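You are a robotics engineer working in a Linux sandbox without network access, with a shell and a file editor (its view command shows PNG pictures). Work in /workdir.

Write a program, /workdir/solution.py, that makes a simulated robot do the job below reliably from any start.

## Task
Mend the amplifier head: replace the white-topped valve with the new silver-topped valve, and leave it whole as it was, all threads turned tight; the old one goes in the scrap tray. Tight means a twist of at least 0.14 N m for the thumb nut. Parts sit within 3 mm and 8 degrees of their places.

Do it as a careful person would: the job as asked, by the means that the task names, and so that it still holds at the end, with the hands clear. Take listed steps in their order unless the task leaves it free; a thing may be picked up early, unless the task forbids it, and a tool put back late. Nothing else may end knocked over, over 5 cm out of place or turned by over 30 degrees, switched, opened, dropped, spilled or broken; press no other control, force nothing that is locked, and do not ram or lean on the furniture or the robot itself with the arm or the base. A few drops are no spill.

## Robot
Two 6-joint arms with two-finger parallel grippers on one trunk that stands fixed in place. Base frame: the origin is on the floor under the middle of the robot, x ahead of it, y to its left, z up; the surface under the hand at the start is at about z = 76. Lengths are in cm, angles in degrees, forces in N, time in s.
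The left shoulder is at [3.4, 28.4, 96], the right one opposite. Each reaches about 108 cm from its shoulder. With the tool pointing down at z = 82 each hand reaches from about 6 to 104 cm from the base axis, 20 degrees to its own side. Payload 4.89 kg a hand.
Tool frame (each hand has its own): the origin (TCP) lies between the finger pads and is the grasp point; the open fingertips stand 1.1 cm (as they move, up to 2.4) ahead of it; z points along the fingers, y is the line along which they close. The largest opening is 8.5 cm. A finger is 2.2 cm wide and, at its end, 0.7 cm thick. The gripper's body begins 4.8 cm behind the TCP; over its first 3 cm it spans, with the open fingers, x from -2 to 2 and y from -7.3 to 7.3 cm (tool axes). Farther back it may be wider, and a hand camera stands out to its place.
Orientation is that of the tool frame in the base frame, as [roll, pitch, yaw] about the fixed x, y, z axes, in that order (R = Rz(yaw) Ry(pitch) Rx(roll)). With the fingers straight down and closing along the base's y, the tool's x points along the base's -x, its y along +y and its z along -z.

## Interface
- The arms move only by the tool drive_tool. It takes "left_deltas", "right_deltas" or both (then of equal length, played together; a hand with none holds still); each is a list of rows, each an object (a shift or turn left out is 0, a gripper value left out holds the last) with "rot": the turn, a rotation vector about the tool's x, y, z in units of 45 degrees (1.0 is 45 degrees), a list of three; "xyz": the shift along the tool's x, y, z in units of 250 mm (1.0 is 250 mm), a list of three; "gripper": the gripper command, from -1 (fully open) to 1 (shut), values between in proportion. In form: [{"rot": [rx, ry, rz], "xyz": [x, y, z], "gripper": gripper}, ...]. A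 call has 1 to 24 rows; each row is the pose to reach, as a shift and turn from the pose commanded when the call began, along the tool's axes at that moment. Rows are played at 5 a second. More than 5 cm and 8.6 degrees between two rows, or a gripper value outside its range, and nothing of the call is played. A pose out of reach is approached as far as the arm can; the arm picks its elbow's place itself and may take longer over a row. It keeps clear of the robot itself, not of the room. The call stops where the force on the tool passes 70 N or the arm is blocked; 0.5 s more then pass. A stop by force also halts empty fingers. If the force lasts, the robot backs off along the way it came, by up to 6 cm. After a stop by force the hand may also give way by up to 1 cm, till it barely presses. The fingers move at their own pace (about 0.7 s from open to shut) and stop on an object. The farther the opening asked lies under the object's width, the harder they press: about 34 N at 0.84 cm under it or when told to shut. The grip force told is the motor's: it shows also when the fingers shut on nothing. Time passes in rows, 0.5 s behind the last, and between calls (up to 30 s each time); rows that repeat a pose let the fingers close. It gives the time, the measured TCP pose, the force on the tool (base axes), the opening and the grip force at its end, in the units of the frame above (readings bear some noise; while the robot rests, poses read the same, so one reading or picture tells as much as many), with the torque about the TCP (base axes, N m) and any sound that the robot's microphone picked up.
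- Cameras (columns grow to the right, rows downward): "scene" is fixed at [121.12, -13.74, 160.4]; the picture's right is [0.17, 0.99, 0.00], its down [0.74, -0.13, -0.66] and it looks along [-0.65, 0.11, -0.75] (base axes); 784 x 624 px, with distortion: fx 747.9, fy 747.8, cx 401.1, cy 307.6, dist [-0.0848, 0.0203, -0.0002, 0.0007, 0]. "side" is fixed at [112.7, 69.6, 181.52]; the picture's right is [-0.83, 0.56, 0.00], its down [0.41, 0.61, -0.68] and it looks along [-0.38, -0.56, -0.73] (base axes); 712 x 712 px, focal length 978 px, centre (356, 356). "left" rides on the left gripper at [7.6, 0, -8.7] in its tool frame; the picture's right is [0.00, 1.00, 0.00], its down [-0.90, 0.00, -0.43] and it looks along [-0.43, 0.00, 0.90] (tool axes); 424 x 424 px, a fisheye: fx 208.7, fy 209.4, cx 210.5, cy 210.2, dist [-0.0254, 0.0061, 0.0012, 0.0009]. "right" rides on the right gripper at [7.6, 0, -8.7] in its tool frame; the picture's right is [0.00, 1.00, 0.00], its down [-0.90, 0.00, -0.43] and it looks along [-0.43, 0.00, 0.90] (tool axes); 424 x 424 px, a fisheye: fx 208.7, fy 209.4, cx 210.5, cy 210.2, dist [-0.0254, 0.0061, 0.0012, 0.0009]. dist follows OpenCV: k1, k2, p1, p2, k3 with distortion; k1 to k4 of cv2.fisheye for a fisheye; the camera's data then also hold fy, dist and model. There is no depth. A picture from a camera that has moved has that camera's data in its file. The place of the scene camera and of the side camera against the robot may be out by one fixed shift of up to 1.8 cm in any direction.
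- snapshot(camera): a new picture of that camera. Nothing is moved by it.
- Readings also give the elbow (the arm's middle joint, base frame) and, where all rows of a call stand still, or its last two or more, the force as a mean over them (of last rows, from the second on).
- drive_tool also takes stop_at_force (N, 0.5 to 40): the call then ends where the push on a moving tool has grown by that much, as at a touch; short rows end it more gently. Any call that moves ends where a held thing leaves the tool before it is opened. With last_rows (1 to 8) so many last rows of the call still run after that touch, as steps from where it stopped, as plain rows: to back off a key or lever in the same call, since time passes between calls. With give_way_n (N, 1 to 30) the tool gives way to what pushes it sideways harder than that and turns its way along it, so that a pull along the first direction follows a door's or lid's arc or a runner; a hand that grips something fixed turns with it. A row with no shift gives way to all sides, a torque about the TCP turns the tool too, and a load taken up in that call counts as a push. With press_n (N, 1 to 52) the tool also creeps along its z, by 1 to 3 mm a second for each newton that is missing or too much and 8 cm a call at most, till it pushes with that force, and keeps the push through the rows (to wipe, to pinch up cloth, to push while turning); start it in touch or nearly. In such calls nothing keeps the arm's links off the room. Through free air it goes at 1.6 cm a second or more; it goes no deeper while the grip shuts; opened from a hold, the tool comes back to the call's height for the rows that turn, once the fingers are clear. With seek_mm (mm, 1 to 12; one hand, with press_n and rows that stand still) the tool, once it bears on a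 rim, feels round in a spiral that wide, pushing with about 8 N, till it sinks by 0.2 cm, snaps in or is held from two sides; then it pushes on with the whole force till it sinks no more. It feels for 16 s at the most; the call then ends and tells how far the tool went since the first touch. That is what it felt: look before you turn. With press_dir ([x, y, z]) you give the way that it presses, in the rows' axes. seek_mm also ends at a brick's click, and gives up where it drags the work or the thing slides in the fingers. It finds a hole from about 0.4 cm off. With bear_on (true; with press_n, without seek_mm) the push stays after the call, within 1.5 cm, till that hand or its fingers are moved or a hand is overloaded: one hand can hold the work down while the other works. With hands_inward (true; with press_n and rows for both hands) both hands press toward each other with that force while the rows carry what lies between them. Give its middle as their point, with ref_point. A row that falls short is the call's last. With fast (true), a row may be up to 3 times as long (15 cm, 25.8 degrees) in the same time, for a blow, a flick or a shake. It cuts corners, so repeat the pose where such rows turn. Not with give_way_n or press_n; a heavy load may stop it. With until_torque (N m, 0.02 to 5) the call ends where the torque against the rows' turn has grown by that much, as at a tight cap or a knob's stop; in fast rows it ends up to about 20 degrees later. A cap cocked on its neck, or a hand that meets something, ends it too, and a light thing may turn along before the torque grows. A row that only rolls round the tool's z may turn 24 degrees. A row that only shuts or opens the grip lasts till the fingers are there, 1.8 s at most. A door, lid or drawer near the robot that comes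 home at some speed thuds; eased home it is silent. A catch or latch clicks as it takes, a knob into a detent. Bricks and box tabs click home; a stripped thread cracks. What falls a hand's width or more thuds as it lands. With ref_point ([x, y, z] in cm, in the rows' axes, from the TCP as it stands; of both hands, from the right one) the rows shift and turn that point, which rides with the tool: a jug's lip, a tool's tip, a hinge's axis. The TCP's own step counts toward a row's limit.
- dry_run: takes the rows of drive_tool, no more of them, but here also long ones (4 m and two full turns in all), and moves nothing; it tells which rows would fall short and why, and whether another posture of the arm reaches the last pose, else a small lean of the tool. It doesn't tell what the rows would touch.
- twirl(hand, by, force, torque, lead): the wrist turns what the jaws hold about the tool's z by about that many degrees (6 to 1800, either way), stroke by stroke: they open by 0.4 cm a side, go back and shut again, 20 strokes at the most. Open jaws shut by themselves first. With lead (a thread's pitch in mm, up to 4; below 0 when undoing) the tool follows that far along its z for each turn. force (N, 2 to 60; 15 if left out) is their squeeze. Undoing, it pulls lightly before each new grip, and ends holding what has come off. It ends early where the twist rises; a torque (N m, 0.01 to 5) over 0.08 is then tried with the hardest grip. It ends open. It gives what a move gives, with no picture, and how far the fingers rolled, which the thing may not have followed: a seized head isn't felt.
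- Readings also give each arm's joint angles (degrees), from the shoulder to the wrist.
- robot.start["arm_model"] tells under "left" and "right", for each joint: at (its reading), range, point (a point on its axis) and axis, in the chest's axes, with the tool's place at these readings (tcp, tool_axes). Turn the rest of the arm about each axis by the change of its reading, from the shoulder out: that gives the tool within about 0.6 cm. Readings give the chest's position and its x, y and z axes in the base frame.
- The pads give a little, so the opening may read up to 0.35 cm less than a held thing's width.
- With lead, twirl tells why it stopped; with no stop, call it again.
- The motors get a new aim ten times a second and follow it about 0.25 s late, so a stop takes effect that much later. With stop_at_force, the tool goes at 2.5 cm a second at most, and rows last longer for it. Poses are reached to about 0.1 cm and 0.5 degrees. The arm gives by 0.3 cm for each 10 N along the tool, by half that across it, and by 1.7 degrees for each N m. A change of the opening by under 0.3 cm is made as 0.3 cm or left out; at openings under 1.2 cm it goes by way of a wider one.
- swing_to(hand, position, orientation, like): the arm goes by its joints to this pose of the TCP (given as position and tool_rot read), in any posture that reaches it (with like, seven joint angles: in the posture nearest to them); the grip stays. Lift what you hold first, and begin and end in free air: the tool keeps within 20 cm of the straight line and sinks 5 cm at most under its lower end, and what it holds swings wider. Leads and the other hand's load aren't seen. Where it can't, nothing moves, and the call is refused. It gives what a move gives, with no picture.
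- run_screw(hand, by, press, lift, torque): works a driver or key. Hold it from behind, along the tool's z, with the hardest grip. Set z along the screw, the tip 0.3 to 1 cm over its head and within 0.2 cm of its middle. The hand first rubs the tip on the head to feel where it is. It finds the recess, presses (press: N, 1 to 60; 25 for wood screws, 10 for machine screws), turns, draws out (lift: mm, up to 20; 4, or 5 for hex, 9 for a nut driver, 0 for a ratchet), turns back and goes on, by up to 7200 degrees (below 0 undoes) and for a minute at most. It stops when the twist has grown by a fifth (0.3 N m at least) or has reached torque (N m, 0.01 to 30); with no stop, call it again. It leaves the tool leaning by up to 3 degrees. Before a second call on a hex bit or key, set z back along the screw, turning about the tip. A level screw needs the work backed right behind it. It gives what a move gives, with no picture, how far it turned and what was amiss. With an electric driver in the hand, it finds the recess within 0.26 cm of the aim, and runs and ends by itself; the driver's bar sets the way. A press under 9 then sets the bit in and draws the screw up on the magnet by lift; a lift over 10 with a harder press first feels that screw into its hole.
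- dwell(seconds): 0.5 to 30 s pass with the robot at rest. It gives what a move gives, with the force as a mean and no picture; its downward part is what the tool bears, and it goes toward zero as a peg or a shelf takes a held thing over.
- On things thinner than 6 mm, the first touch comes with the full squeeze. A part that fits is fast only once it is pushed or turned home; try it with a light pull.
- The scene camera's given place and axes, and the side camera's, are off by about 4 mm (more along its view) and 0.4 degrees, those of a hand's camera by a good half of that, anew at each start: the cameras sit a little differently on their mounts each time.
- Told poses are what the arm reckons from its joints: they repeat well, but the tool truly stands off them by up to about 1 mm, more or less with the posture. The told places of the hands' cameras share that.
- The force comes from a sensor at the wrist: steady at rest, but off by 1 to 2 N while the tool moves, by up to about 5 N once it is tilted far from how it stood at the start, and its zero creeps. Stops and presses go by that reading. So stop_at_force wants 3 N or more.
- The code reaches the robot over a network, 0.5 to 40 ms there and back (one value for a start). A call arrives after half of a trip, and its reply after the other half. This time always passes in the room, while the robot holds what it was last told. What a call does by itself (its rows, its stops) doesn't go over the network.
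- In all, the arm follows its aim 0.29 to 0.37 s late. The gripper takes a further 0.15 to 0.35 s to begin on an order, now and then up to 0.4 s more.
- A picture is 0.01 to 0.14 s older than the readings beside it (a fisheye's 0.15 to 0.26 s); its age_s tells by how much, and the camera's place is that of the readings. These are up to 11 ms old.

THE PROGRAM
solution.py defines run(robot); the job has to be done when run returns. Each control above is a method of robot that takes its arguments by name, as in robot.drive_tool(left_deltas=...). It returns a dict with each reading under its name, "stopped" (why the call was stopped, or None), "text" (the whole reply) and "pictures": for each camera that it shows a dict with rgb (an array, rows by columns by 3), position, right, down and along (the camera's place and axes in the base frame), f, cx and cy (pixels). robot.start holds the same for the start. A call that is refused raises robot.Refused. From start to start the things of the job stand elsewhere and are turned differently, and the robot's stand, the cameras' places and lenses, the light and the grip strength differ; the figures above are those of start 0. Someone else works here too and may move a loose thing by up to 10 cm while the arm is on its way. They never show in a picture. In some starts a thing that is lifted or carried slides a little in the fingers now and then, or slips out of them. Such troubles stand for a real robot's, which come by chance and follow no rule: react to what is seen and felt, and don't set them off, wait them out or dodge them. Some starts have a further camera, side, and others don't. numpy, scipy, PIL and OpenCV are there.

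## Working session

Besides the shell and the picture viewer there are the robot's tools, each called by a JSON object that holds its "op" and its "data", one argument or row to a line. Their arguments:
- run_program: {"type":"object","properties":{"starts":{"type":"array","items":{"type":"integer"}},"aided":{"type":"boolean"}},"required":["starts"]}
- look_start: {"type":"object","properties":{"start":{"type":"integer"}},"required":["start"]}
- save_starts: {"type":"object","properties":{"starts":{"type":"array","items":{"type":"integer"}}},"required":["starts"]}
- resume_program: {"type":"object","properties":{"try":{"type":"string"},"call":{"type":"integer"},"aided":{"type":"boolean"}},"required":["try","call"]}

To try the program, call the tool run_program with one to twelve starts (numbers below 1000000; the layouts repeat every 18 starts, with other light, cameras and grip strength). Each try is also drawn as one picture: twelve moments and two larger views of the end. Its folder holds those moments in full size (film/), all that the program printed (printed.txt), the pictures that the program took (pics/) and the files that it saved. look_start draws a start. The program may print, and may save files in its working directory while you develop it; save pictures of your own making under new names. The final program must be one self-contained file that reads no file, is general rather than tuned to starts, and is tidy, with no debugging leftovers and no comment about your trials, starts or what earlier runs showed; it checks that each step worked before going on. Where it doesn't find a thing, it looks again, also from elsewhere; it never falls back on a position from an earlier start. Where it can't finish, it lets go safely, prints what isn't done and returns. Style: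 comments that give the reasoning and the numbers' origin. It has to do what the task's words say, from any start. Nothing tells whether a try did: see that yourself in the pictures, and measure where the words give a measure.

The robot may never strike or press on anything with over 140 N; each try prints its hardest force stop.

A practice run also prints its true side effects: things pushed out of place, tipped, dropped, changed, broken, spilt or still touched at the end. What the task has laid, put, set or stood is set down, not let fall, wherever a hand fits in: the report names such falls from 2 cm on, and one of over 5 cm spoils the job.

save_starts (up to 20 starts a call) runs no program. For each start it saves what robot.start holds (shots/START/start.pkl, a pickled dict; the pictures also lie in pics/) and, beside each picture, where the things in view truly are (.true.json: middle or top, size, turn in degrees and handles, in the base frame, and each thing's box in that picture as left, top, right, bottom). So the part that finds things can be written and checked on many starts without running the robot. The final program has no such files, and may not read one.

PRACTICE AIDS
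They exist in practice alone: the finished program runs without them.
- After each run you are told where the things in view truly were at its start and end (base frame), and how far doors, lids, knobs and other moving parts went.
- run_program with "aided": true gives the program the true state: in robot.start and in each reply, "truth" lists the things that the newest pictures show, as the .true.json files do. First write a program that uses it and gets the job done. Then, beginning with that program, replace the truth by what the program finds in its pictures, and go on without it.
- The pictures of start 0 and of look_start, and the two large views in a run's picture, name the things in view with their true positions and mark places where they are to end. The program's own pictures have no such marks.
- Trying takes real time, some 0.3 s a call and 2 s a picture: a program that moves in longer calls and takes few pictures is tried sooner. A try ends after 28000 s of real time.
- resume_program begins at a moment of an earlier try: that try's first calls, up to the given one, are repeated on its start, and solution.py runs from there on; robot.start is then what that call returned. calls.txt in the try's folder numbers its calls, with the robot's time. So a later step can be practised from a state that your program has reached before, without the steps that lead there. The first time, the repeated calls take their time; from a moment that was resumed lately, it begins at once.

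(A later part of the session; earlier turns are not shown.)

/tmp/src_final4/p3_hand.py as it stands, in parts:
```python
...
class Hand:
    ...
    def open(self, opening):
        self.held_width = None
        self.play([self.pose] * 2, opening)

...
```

```bash
cd /workdir; for n in 0 1 2 3 4 6 10 11 12 13 14 17; do echo "== $n"; sed -n '/take the cage off/,$p' runs/086_start$n/log.txt | grep -E "DROP|lies|confirm|last look|again|LOST|dry run|pop|nudge|set down|met some" | grep -v "dropped for\|LOST\|raise\|^Stuck" | sed 's/(CAGE_ON.*//; s/stopped in.*//' | cut -c1-150; done
```

```text
== 0
 163 [385] r 19x [73.34 -5.42 90.5 ] 90 0 err [-0.    0.03  0.8 ] o=None w=3.04 gf=0.1 f=[-0.1, -0.7, 0.9] m=0.0 stop_at_force=4.00 
 169 [400] l 19x [73.59  5.35 90.5 ] 90 0 err [ 0.07 -0.07  0.78] o=None w=2.94 gf=0.2 f=[0.5, -0.5, 1.6] m=0.01 stop_at_force=4.00 
*182 [422] DROP at [73.56  0.1  99.54]
*185 [425]   lies (([73.5 -0.1 85. ] -90.00 0)) [73.46 -0.04 76.  ]
*197 [457] confirm ((CAGE [73.8  -0.06 81.  ] 90.21 0.92) 
*201 [465] last look [73.56 -0.09 81.  ] [73.8  -0.06 81.  ] 0.89 1
*208 [476] DROP at [73.13  0.16 91.18]
*211 [479]   lies (([73.7  0.1 86.4] -89.00 9)) [73.46 -0.04 76.  ]
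*225 [521] confirm ((CAGE [72.58  0.14 81.  ] 90.52 0.73) 
*230 [533] last look [73.17  0.12 82.4 ] [72.58  0.14 81.  ] 0.86 1
*237 [544] DROP at [73.78  0.   98.1 ]
*240 [548]   lies (([73.5 -0.3 85.9] -85.00 9)) [73.46 -0.04 76.  ]
*255 [590] confirm ((CAGE [73.52  0.03 81.  ] 93.97 0.78) 
*260 [602] last look [74.03 -0.07 81.  ] [73.52  0.03 81.  ] 0.84 1
*267 [613] DROP at [74.48  0.21 95.52]
*270 [617]   lies (([74.4  0.6 86.3] -87.00 23)) [73.46 -0.04 76.  ]
*284 [660] confirm ((CAGE [75.69  0.9  81.  ] 91.26 0.81) 
<run_path>.Stuck: the cage lies where the fingers do not fit
== 1
 166 [384] r 19x [83.43 -0.39 90.5 ] 90 0 err [ 0.03 -0.06  0.87] o=None w=3.04 gf=0.4 f=[0.9, -0.2, 0.4] m=0.03 stop_at_force=4.00 
 172 [399] l 19x [83.61 10.35 90.5 ] 90 0 err [ 0.02 -0.02  0.87] o=None w=2.96 gf=0.1 f=[0.2, -0.3, 1.3] m=0.0 stop_at_force=4.00 
*185 [420] DROP at [83.01  5.1  96.64]
*188 [423]   lies (([83.7  5.1 86.4] -92.00 9)) [83.52  4.98 76.  ]
*201 [458] confirm ((CAGE [82.81  5.06 81.  ] 88.39 0.69) 
*205 [464] last look [83.17  4.92 81.7 ] [82.81  5.06 81.  ] 0.86 1
*212 [475] DROP at [82.62  4.64 98.84]
*215 [478]   lies (([82.7  4.8 85.9] -90.00 22)) [83.52  4.98 76.  ]
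*227 [504] confirm ((CAGE [81.57  4.82 81.  ] 89.70 0.89) 
*231 [512] last look [81.38  4.68 81.  ] [81.57  4.82 81.  ] 0.69 1
!235 [520] l 2x [81.38  4.68 88.5 ] -90 0 err [0.2  0.09 0.16] o=0.0 w=6.0 gf=32.2 f=[5.0, 0.4, 3.1] m=-0.04  heard=pop, pop 
*238 [523] DROP at [81.05  4.65 95.16]
*241 [527]   lies (([82.8  4.6 85.9] -90.00 22)) [83.52  4.98 76.  ]
*253 [551] confirm ((CAGE [81.57  4.63 81.  ] 89.91 0.91) 
*257 [560] last look [81.43  4.45 81.  ] [81.57  4.63 81.  ] 0.71 1
*264 [570] DROP at [81.55  4.31 97.35]
*267 [574]   lies (([82.1  4.8 85.9] -90.00 30)) [83.52  4.98 76.  ]
*279 [600] confirm ((CAGE [80.48  4.84 81.  ] 89.78 0.63) 
*279 [600] nudge cage [80.44 -4.86 88.95] [80.49  7.19 88.95]
 282 [609] l 24x [80.49  6.71 88.95] -0 0 err [ 0.02 -9.15 -0.05] o=None w=0.0 gf=26.7 f=[-0.5, -1.1, 0.0] m=-0.01 stop_at_force=6.00 
*293 [630] confirm ((CAGE [80.46  5.54 81.  ] 89.42 0.62) 
*293 [630] nudge cage [80.36 -4.16 86.95] [80.48  7.91 86.95]
 295 [638] l 17x [80.36 -4.16 86.95] -1 0 err [-0.05  0.    0.87] o=None w=0.0 gf=17.3 f=[-1.4, -1.5, 0.6] m=0.02 stop_at_force=4.00 
*305 [657] confirm ((CAGE [80.49  5.58 81.  ] 89.67 0.61) 
*305 [657] nudge cage [80.43 -4.12 88.95] [80.5   7.94 88.95]
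 308 [666] l 24x [80.5   7.45 88.95] -0 0 err [-0.08 -9.87  0.01] o=None w=0.0 gf=24.3 f=[-0.9, -1.6, 0.5] m=-0.03 stop_at_force=6.00 
*319 [686] confirm ((CAGE [80.42  5.51 81.  ] 89.68 0.61) 
*319 [686] nudge cage [80.37 -4.19 86.95] [80.44  7.87 86.95]
 321 [695] l 17x [80.37 -4.19 86.95] -0 0 err [ 0.11 -0.    0.91] o=None w=0.0 gf=24.3 f=[-0.8, -1.4, 0.5] m=0.02 stop_at_force=4.00 
*331 [715] confirm ((CAGE [80.61  5.66 81.  ] 89.56 0.60) 
*331 [715] nudge cage [80.54 -4.04 88.95] [80.63  8.02 88.95]
 334 [724] l 24x [80.63  7.54 88.95] -0 0 err [-0.17 -9.99 -0.08] o=None w=0.0 gf=26.7 f=[0.2, -1.2, 0.1] m=-0.01 stop_at_force=6.00 
*345 [744] confirm ((CAGE [80.46  5.59 81.  ] 89.64 0.62) 
*345 [744] nudge cage [80.4  -4.11 88.95] [80.47  7.96 88.95]
 348 [754] l 24x [80.47  7.47 88.95] -0 0 err [ 0.02 -9.91  0.01] o=None w=0.0 gf=24.1 f=[-0.5, -1.2, 0.2] m=0.0 stop_at_force=6.00 
*359 [775] confirm ((CAGE [80.49  5.55 81.  ] 89.57 0.60) 
*359 [775] nudge cage [80.41 -4.15 88.95] [80.51  7.91 88.95]
 362 [784] l 24x [80.5   7.43 88.95] -0 0 err [-0.16 -9.84  0.03] o=None w=0.0 gf=26.6 f=[0.0, -0.9, 0.4] m=-0.02 stop_at_force=6.00 
*373 [806] confirm ((CAGE [80.28  5.58 81.  ] 89.48 0.62) 
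*373 [806] nudge cage [80.19 -4.12 86.95] [80.3   7.95 86.95]
 375 [814] l 17x [80.19 -4.12 86.95] -1 0 err [0.07 0.02 0.91] o=None w=0.0 gf=20.3 f=[-0.2, -1.0, 1.4] m=0.02 stop_at_force=4.00 
*385 [834] confirm ((CAGE [80.28  5.57 81.  ] 89.49 0.60) 
*385 [834] nudge cage [80.19 -4.13 86.95] [80.3   7.94 86.95]
 387 [843] l 17x [80.19 -4.13 86.95] -1 0 err [ 0.02 -0.02  0.83] o=None w=0.0 gf=24.6 f=[-1.4, -1.5, 0.7] m=0.01 stop_at_force=4.00 
*397 [864] confirm ((CAGE [80.92  5.48 81.  ] 89.65 0.69) 
<run_path>.Stuck: the cage lies where the fingers do not fit
== 2
 163 [382] r 19x [ 78.42 -10.34  90.5 ] 90 0 err [0.06 0.03 0.87] o=None w=3.04 gf=0.0 f=[-0.3, -0.1, 1.3] m=0.02 stop_at_force=4.00 
 169 [397] l 19x [78.53  0.33 90.5 ] 90 0 err [0.08 0.08 0.83] o=None w=3.04 gf=0.3 f=[0.6, 0.0, 0.5] m=0.0 stop_at_force=4.00 
*182 [419] DROP at [78.23 -4.9  96.96]
*185 [422]   lies (([78.3 -4.7 85.9] -88.00 6)) [78.44 -5.   76.  ]
*198 [460] confirm ((CAGE [77.86 -4.84 81.  ] 94.76 0.76) 
*203 [473] last look [78.42 -5.34 81.7 ] [77.86 -4.84 81.  ] 0.75 1
*210 [484] DROP at [78.24 -5.61 91.64]
*213 [487]   lies (([78.4 -5.3 86.5] -89.00 3)) [78.44 -5.   76.  ]
*226 [520] confirm ((CAGE [78.39 -5.19 81.  ] 91.52 0.84) 
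*230 [526] last look [78.12 -5.25 82.4 ] [78.39 -5.19 81.  ] 0.84 1
*237 [536] DROP at [78.11 -5.15 93.14]
*240 [540]   lies (([78.6 -5.2 86.4] -88.00 7)) [78.44 -5.   76.  ]
*253 [576] confirm ((CAGE [77.58 -5.19 81.  ] 92.51 0.67) 
*258 [588] last look [77.95 -4.98 81.7 ] [77.58 -5.19 81.  ] 0.83 1
*265 [599] DROP at [77.41 -5.   98.1 ]
*268 [602]   lies (([77.4 -5.3 86.3] -85.00 24)) [78.44 -5.   76.  ]
*280 [630] confirm ((CAGE [75.96 -5.64 81.  ] 93.41 0.74) 
<run_path>.Stuck: the cage lies where the fingers do not fit
== 3
 163 [372] r 19x [ 68.61 -10.45  90.5 ] 90 0 err [ 0.03 -0.03  0.95] o=None w=3.03 gf=0.0 f=[0.3, 0.5, 1.2] m=0.01 stop_at_force=4.00 
 169 [386] l 19x [68.4   0.47 90.5 ] 90 0 err [-0.01  0.02  0.82] o=None w=2.96 gf=0.0 f=[-0.3, 1.1, 1.0] m=-0.01 stop_at_force=4.00 
*182 [407] DROP at [68.49 -4.85 91.14]
*185 [410]   lies (([68.5 -4.7 85.9] -91.00 6)) [68.49 -4.99 76.  ]
*199 [453] confirm ((CAGE [68.45 -5.2  81.  ] 90.86 0.85) 
*204 [466] last look [68.63 -4.96 81.7 ] [68.45 -5.2  81.  ] 0.84 1
*211 [477] DROP at [69.08 -4.66 98.59]
*214 [480]   lies (([68.6 -4.  86.8] -91.00 14)) [68.49 -4.99 76.  ]
*229 [524] confirm ((CAGE [69.19 -3.69 81.  ] 87.94 0.76) 
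*234 [537] last look [69.43 -3.5  82.4 ] [69.19 -3.69 81.  ] 0.88 1
*241 [548] DROP at [69.76 -3.28 95.95]
*244 [551]   lies (([69.4 -4.4 86.3] -87.00 23)) [68.49 -4.99 76.  ]
*259 [594] confirm ((CAGE [70.82 -4.08 81.  ] 91.89 0.84) 
<run_path>.Stuck: the cage lies where the fingers do not fit
== 4
 163 [389] r 19x [53.49 -5.5  90.5 ] 90 0 err [0.   0.03 0.85] o=None w=2.95 gf=0.3 f=[0.1, 0.9, 0.0] m=0.02 stop_at_force=4.00 
 169 [404] l 19x [53.56  5.51 90.5 ] 90 0 err [-0.06 -0.01  0.88] o=None w=3.05 gf=0.1 f=[-0.2, -0.5, 0.1] m=0.02 stop_at_force=4.00 
*182 [425] DROP at [53.25 -0.25 97.85]
*185 [429]   lies (([53.3 -0.3 86.4] -92.00 1)) [53.53 -0.   76.  ]
*198 [467] confirm ((CAGE [53.03 -0.43 81.  ] 87.37 0.66) 
*203 [478] last look [53.35 -0.4  82.4 ] [53.03 -0.43 81.  ] 0.84 1
*210 [490] DROP at [52.91 -0.13 98.22]
*213 [493]   lies (([52.3  0.1 86.2] -96.00 24)) [53.53 -0.   76.  ]
*226 [527] confirm ((CAGE [51.14  0.64 81.  ] 84.93 0.83) 
<run_path>.Stuck: the cage lies where the fingers do not fit
== 6
 163 [379] r 19x [63.6  -5.43 90.5 ] 90 0 err [0.04 0.   0.86] o=None w=3.04 gf=0.1 f=[-0.4, 0.8, 0.4] m=0.0 stop_at_force=4.00 
 169 [393] l 19x [63.35  5.41 90.5 ] 90 0 err [ 0.   -0.04  0.84] o=None w=3.04 gf=0.1 f=[-0.2, 0.2, 1.3] m=0.02 stop_at_force=4.00 
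*182 [414] DROP at [63.03  0.2  99.75]
*185 [417]   lies (([63.5  0.2 86.4] -92.00 11)) [63.46 -0.01 76.  ]
*199 [455] confirm ((CAGE [63.24  0.42 81.  ] 87.63 0.84) 
*204 [465] last look [62.64  0.17 81.7 ] [63.24  0.42 81.  ] 0.85 1
!211 [476] l 2x [62.27  0.07 93.34] -92 0 err [ 0.04  0.04 -0.01] o=None w=5.54 gf=33.7 f=[0.9, 0.5, -1.5] m=0.01  heard=pop 
*211 [476] DROP at [62.31  0.11 93.33]
*214 [480]   lies (([62.7  0.5 85.9] -90.00 22)) [63.46 -0.01 76.  ]
*226 [505] confirm ((CAGE [61.28  0.56 81.  ] 89.28 0.88) 
<run_path>.Stuck: the cage lies where the fingers do not fit
== 10
 163 [386] r 19x [78.43 -0.37 90.5 ] 90 0 err [0.03 0.03 0.86] o=None w=3.05 gf=0.1 f=[0.4, 0.6, -0.7] m=0.01 stop_at_force=4.00 
 169 [400] l 19x [78.55 10.26 90.5 ] 90 0 err [-0.17 -0.01  0.94] o=None w=3.05 gf=0.3 f=[0.1, -0.5, 1.0] m=0.01 stop_at_force=4.00 
*182 [421] DROP at [79.13  4.76 97.8 ]
*185 [424]   lies (([78.5  4.8 86.4] -90.00 12)) [78.47  4.94 76.  ]
*199 [467] confirm ((CAGE [79.07  4.55 81.  ] 89.71 0.82) 
*203 [473] last look [79.32  4.48 81.7 ] [79.07  4.55 81.  ] 0.87 1
*210 [484] DROP at [78.82  4.79 94.83]
*213 [487]   lies (([78.7  5.3 85.9] -93.00 6)) [78.47  4.94 76.  ]
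*225 [517] confirm ((CAGE [79.08  4.79 81.  ] 86.49 0.75) 
*229 [525] last look [78.76  4.89 81.7 ] [79.08  4.79 81.  ] 0.80 1
*236 [536] DROP at [79.14  5.23 98.12]
*239 [539]   lies (([78.5  5.4 86.4] -90.00 12)) [78.47  4.94 76.  ]
*253 [580] confirm ((CAGE [79.09  5.3  81.  ] 89.67 0.84) 
*257 [585] last look [79.15  4.74 81.7 ] [79.09  5.3  81.  ] 0.87 1
*264 [596] DROP at [79.59  5.02 91.93]
*267 [600]   lies (([79.3  5.6 85.9] -90.00 21)) [78.47  4.94 76.  ]
*281 [641] confirm ((CAGE [80.61  5.49 81.  ] 89.90 0.87) 
<run_path>.Stuck: the cage lies where the fingers do not fit
== 11
 163 [381] r 19x [ 83.5  -10.52  90.5 ] 90 0 err [-0.01  0.02  0.9 ] o=None w=3.04 gf=0.0 f=[0.5, 0.2, 1.2] m=-0.01 stop_at_force=4.00 
 169 [397] l 19x [83.53  0.51 90.5 ] 90 0 err [0.11 0.07 0.82] o=None w=3.0 gf=0.1 f=[-0.2, 0.0, 0.6] m=0.02 stop_at_force=4.00 
*181 [418] DROP at [83.21 -4.76 91.6 ]
*184 [421]   lies (([83.8 -5.2 86.4] -90.00 9)) [83.51 -5.01 76.  ]
*198 [462] confirm ((CAGE [82.71 -5.31 81.  ] 90.06 0.74) 
*203 [477] last look [83.25 -5.06 81.7 ] [82.71 -5.31 81.  ] 0.93 1
*210 [488] DROP at [82.86 -4.57 93.51]
*213 [492]   lies (([83.6 -5.  86.4] -89.00 11)) [83.51 -5.01 76.  ]
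*226 [524] confirm ((CAGE [83.09 -4.97 81.  ] 90.33 0.87) 
*231 [537] last look [82.88 -4.97 81.7 ] [83.09 -4.97 81.  ] 0.92 1
*238 [549] DROP at [82.52 -4.53 93.19]
*241 [553]   lies (([82.5 -5.2 86.4] -87.00 23)) [83.51 -5.01 76.  ]
*254 [585] confirm ((CAGE [81.33 -5.59 81.  ] 91.88 0.84) 
<run_path>.Stuck: the cage lies where the fingers do not fit
== 12
 164 [398] r 19x [68.44  4.5  90.5 ] 90 0 err [-0.02 -0.    0.81] o=None w=3.05 gf=0.1 f=[0.7, 1.1, 1.4] m=0.01 stop_at_force=4.00 
 170 [413] l 19x [68.52 15.39 90.5 ] 90 0 err [ 0.06 -0.03  0.85] o=None w=3.05 gf=0.0 f=[1.0, -0.3, 1.9] m=0.02 stop_at_force=4.00 
*183 [435] DROP at [69.07 10.06 95.45]
*186 [438]   lies (([68.4 10.2 86.4] -91.00 11)) [68.45  9.94 76.  ]
*200 [481] confirm ((CAGE [68.94 10.12 81.  ] 88.44 0.83) 
*204 [486] last look [69.18 10.08 81.7 ] [68.94 10.12 81.  ] 0.88 1
*211 [498] DROP at [69.27  9.8  94.33]
*214 [501]   lies (([69.7  9.9 86.2] -96.00 24)) [68.45  9.94 76.  ]
*228 [543] confirm ((CAGE [70.92  9.53 81.  ] 84.19 0.83) 
<run_path>.Stuck: the cage lies where the fingers do not fit
== 13
 163 [375] r 19x [68.39 -0.5  90.5 ] 90 0 err [-0.02 -0.07  0.86] o=None w=3.04 gf=0.5 f=[-0.4, 0.2, 0.8] m=-0.01 stop_at_force=4.00 
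 169 [390] l 19x [68.57 10.37 90.5 ] 90 0 err [-0.06 -0.    0.9 ] o=None w=3.04 gf=0.1 f=[-0.9, 0.1, 0.7] m=0.01 stop_at_force=4.00 
*182 [410] DROP at [68.13  4.93 92.73]
*185 [413]   lies (([68.7  5.1 86.4] -91.00 9)) [68.48  4.93 76.  ]
*198 [449] confirm ((CAGE [67.87  5.13 81.  ] 89.38 0.72) 
*202 [454] last look [68.18  4.98 81.7 ] [67.87  5.13 81.  ] 0.86 1
*209 [466] DROP at [68.25  4.81 96.04]
*212 [470]   lies (([68.4  5.3 85.9] -88.00 6)) [68.48  4.93 76.  ]
*225 [505] confirm ((CAGE [68.1   4.85 81.  ] 93.54 0.72) 
*229 [510] last look [67.94  4.95 81.  ] [68.1   4.85 81.  ] 0.80 1
*236 [522] DROP at [67.74  4.87 95.17]
*239 [525]   lies (([68.5  4.9 86.4] -92.00 12)) [68.48  4.93 76.  ]
*251 [551] confirm ((CAGE [67.95  5.07 81.  ] 88.17 0.86) 
*255 [559] last look [67.67  4.8  81.7 ] [67.95  5.07 81.  ] 0.83 1
!262 [570] l 3x [67.07  4.71 95.15] -92 0 err [-0.03 -0.03 -0.01] o=None w=5.57 gf=35.9 f=[-0.2, -0.4, -1.6] m=-0.02  heard=pop, pop 
*262 [570] DROP at [67.04  4.68 95.14]
*265 [574]   lies (([67.7  5.  85.9] -90.00 21)) [68.48  4.93 76.  ]
*277 [599] confirm ((CAGE [66.49  5.03 81.  ] 89.85 0.87) 
*281 [607] last look [66.39  4.89 81.  ] [66.49  5.03 81.  ] 0.68 1
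!285 [616] l 2x [66.39  4.89 88.5 ] -90 0 err [ 0.27 -0.03  0.26] o=0.0 w=5.97 gf=33.5 f=[6.0, -0.7, 3.8] m=-0.12  heard=pop 
!288 [619] l 6x [ 66.39   4.89 100.2 ] -90 0 err [-0.02  0.01 -0.08] o=None w=5.6 gf=30.8 f=[0.1, 0.2, -2.8] m=0.0  heard=pop 
 292 [629] l 24x [83.   12.   82.28] -120 0 err [0.06 0.08 0.71] o=None w=5.57 gf=29.9 f=[-0.5, -0.1, -2.1] m=0.01 stop_at_force=3.50 
*292 [629] set down [ 0.06  0.08 -0.51]
== 14
 163 [399] r 19x [83.43 -5.49 90.5 ] 90 0 err [-0.03  0.04  0.89] o=None w=3.05 gf=0.5 f=[-0.8, 0.3, 1.0] m=0.02 stop_at_force=4.00 
 169 [415] l 19x [83.58  5.41 90.5 ] 90 0 err [0.06 0.02 0.84] o=None w=3.0 gf=0.1 f=[0.4, -0.1, 1.0] m=-0.01 stop_at_force=4.00 
*181 [436] DROP at [84.13  0.2  97.27]
*184 [439]   lies (([83.4 -0.1 86.4] -92.00 11)) [83.5  -0.04 76.  ]
*199 [484] confirm ((CAGE [83.9  -0.29 81.  ] 87.88 0.76) 
*203 [490] last look [84.19 -0.36 81.7 ] [83.9  -0.29 81.  ] 0.91 1
*210 [502] DROP at [83.65 -0.79 94.2 ]
*213 [505]   lies (([83.6 -0.3 86.4] -91.00 0)) [83.5  -0.04 76.  ]
*227 [549] confirm ((CAGE [84.17 -0.24 81.  ] 89.83 0.62) 
*232 [562] last look [83.71 -0.29 82.4 ] [84.17 -0.24 81.  ] 0.92 1
*239 [574] DROP at [84.19 -0.09 96.7 ]
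*242 [578]   lies (([83.5 -0.5 86.4] -90.00 12)) [83.5  -0.04 76.  ]
*258 [627] confirm ((CAGE [84.84 -0.61 81.  ] 89.39 0.67) 
*262 [634] last look [84.39 -0.74 81.7 ] [84.84 -0.61 81.  ] 0.91 1
!269 [645] l 2x [84.78  0.04 94.43] 93 24 err [-0.    0.04  0.02] o=None w=5.57 gf=41.6 f=[0.4, 0.1, -2.8] m=-0.05  heard=pop 
*269 [645] DROP at [84.78  0.08 94.45]
*272 [648]   lies (([84.3 -0.1 85.9] -90.00 21)) [83.5  -0.04 76.  ]
*287 [692] confirm ((CAGE [85.6  -0.11 81.  ] 89.92 0.76) 
<run_path>.Stuck: the cage lies where the fingers do not fit
== 17
 163 [385] r 19x [ 63.42 -10.4   90.5 ] 90 0 err [0.04 0.04 0.82] o=None w=3.03 gf=0.1 f=[0.3, 0.5, 0.2] m=0.0 stop_at_force=4.00 
 169 [400] l 19x [63.57  0.31 90.5 ] 90 0 err [-0.09 -0.06  0.88] o=None w=3.03 gf=0.1 f=[-0.1, -0.3, 2.5] m=0.03 stop_at_force=4.00 
*182 [421] DROP at [63.32 -4.93 96.04]
*185 [424]   lies (([63.5 -4.7 85.9] -86.00 7)) [63.5  -5.05 76.  ]
*198 [461] confirm ((CAGE [62.75 -4.98 81.  ] 96.53 0.68) 
*203 [472] last look [63.13 -5.08 81.7 ] [62.75 -4.98 81.  ] 0.80 1
*210 [484] DROP at [62.77 -4.97 97.03]
*213 [487]   lies (([64.2 -3.9 86.6] -95.00 19)) [63.5  -5.05 76.  ]
*226 [523] confirm ((CAGE [64.81 -3.4  81.  ] 82.68 0.74) 
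*231 [534] last look [64.84 -4.76 82.4 ] [64.81 -3.4  81.  ] 0.67 1
*231 [534] again cage the cage is not where it was
*242 [569] confirm ((CAGE [64.78 -3.61 81.  ] 84.43 0.78) 
*247 [580] last look [64.41 -4.81 82.4 ] [64.78 -3.61 81.  ] 0.70 2
*247 [580] again cage the cage is not where it was
*258 [616] confirm ((CAGE [64.79 -3.55 81.  ] 84.47 0.78) 
*263 [626] last look [64.42 -4.8  82.4 ] [64.79 -3.55 81.  ] 0.71 3
*270 [638] DROP at [65.07 -4.87 98.04]
*273 [642]   lies (([64.3 -4.6 85.9] -90.00 22)) [63.5  -5.05 76.  ]
*286 [677] confirm ((CAGE [65.46 -4.56 81.  ] 90.62 0.89) 
*291 [688] last look [65.62 -4.4  81.  ] [65.46 -4.56 81.  ] 0.71 1
!295 [697] r 2x [65.62 -4.4  88.5 ] 90 0 err [-0.22  0.07  0.04] o=0.0 w=5.99 gf=35.3 f=[-7.3, -0.8, 4.0] m=0.01  heard=pop, pop 
*298 [701] DROP at [65.4  -4.1  94.12]
*301 [704]   lies (([64.2 -4.4 85.9] -90.00 23)) [63.5  -5.05 76.  ]
*314 [740] confirm ((CAGE [65.4 -4.4 81. ] 90.93 0.89) 
*319 [752] last look [65.61 -4.28 81.  ] [65.4 -4.4 81. ] 0.69 1
 322 [758] r 13x [65.61 -4.28 88.5 ] 90 0 err [-0.06 -0.03  0.67] o=None w=7.25 gf=0.0 f=[-0.3, -0.4, -0.2] m=0.0 stop_at_force=6.00 
*325 [761] again cage the fingers met something on their way down
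*336 [795] confirm ((CAGE [65.47 -4.4  81.  ] 90.55 0.87) 
*341 [806] last look [65.49 -4.42 82.4 ] [65.47 -4.4  81.  ] 0.71 2
 352 [826] r 24x [77.    0.   82.28] 61 0 err [0.09 0.06 2.69] o=None w=5.77 gf=37.0 f=[-1.1, -0.6, 1.1] m=0.04 stop_at_force=3.50 
*352 [826] set down [0.09 0.06 1.47]
```

```bash
cd /workdir; python3 - <<'E'
from PIL import Image
import glob
o=Image.new('RGB',(424*4,424*3))
for i,n in enumerate((0,1,2,3,4,6,10,11,12,13,14,17)):
    fs=sorted(f for f in glob.glob(f'runs/086_start{n}/pics/*.png') if 'scene' not in f and 'side' not in f)
    o.paste(Image.open(fs[-1]),(424*(i%4),424*(i//4)))
o.save('/tmp/d.png')
E
```

```text
(no output)
```

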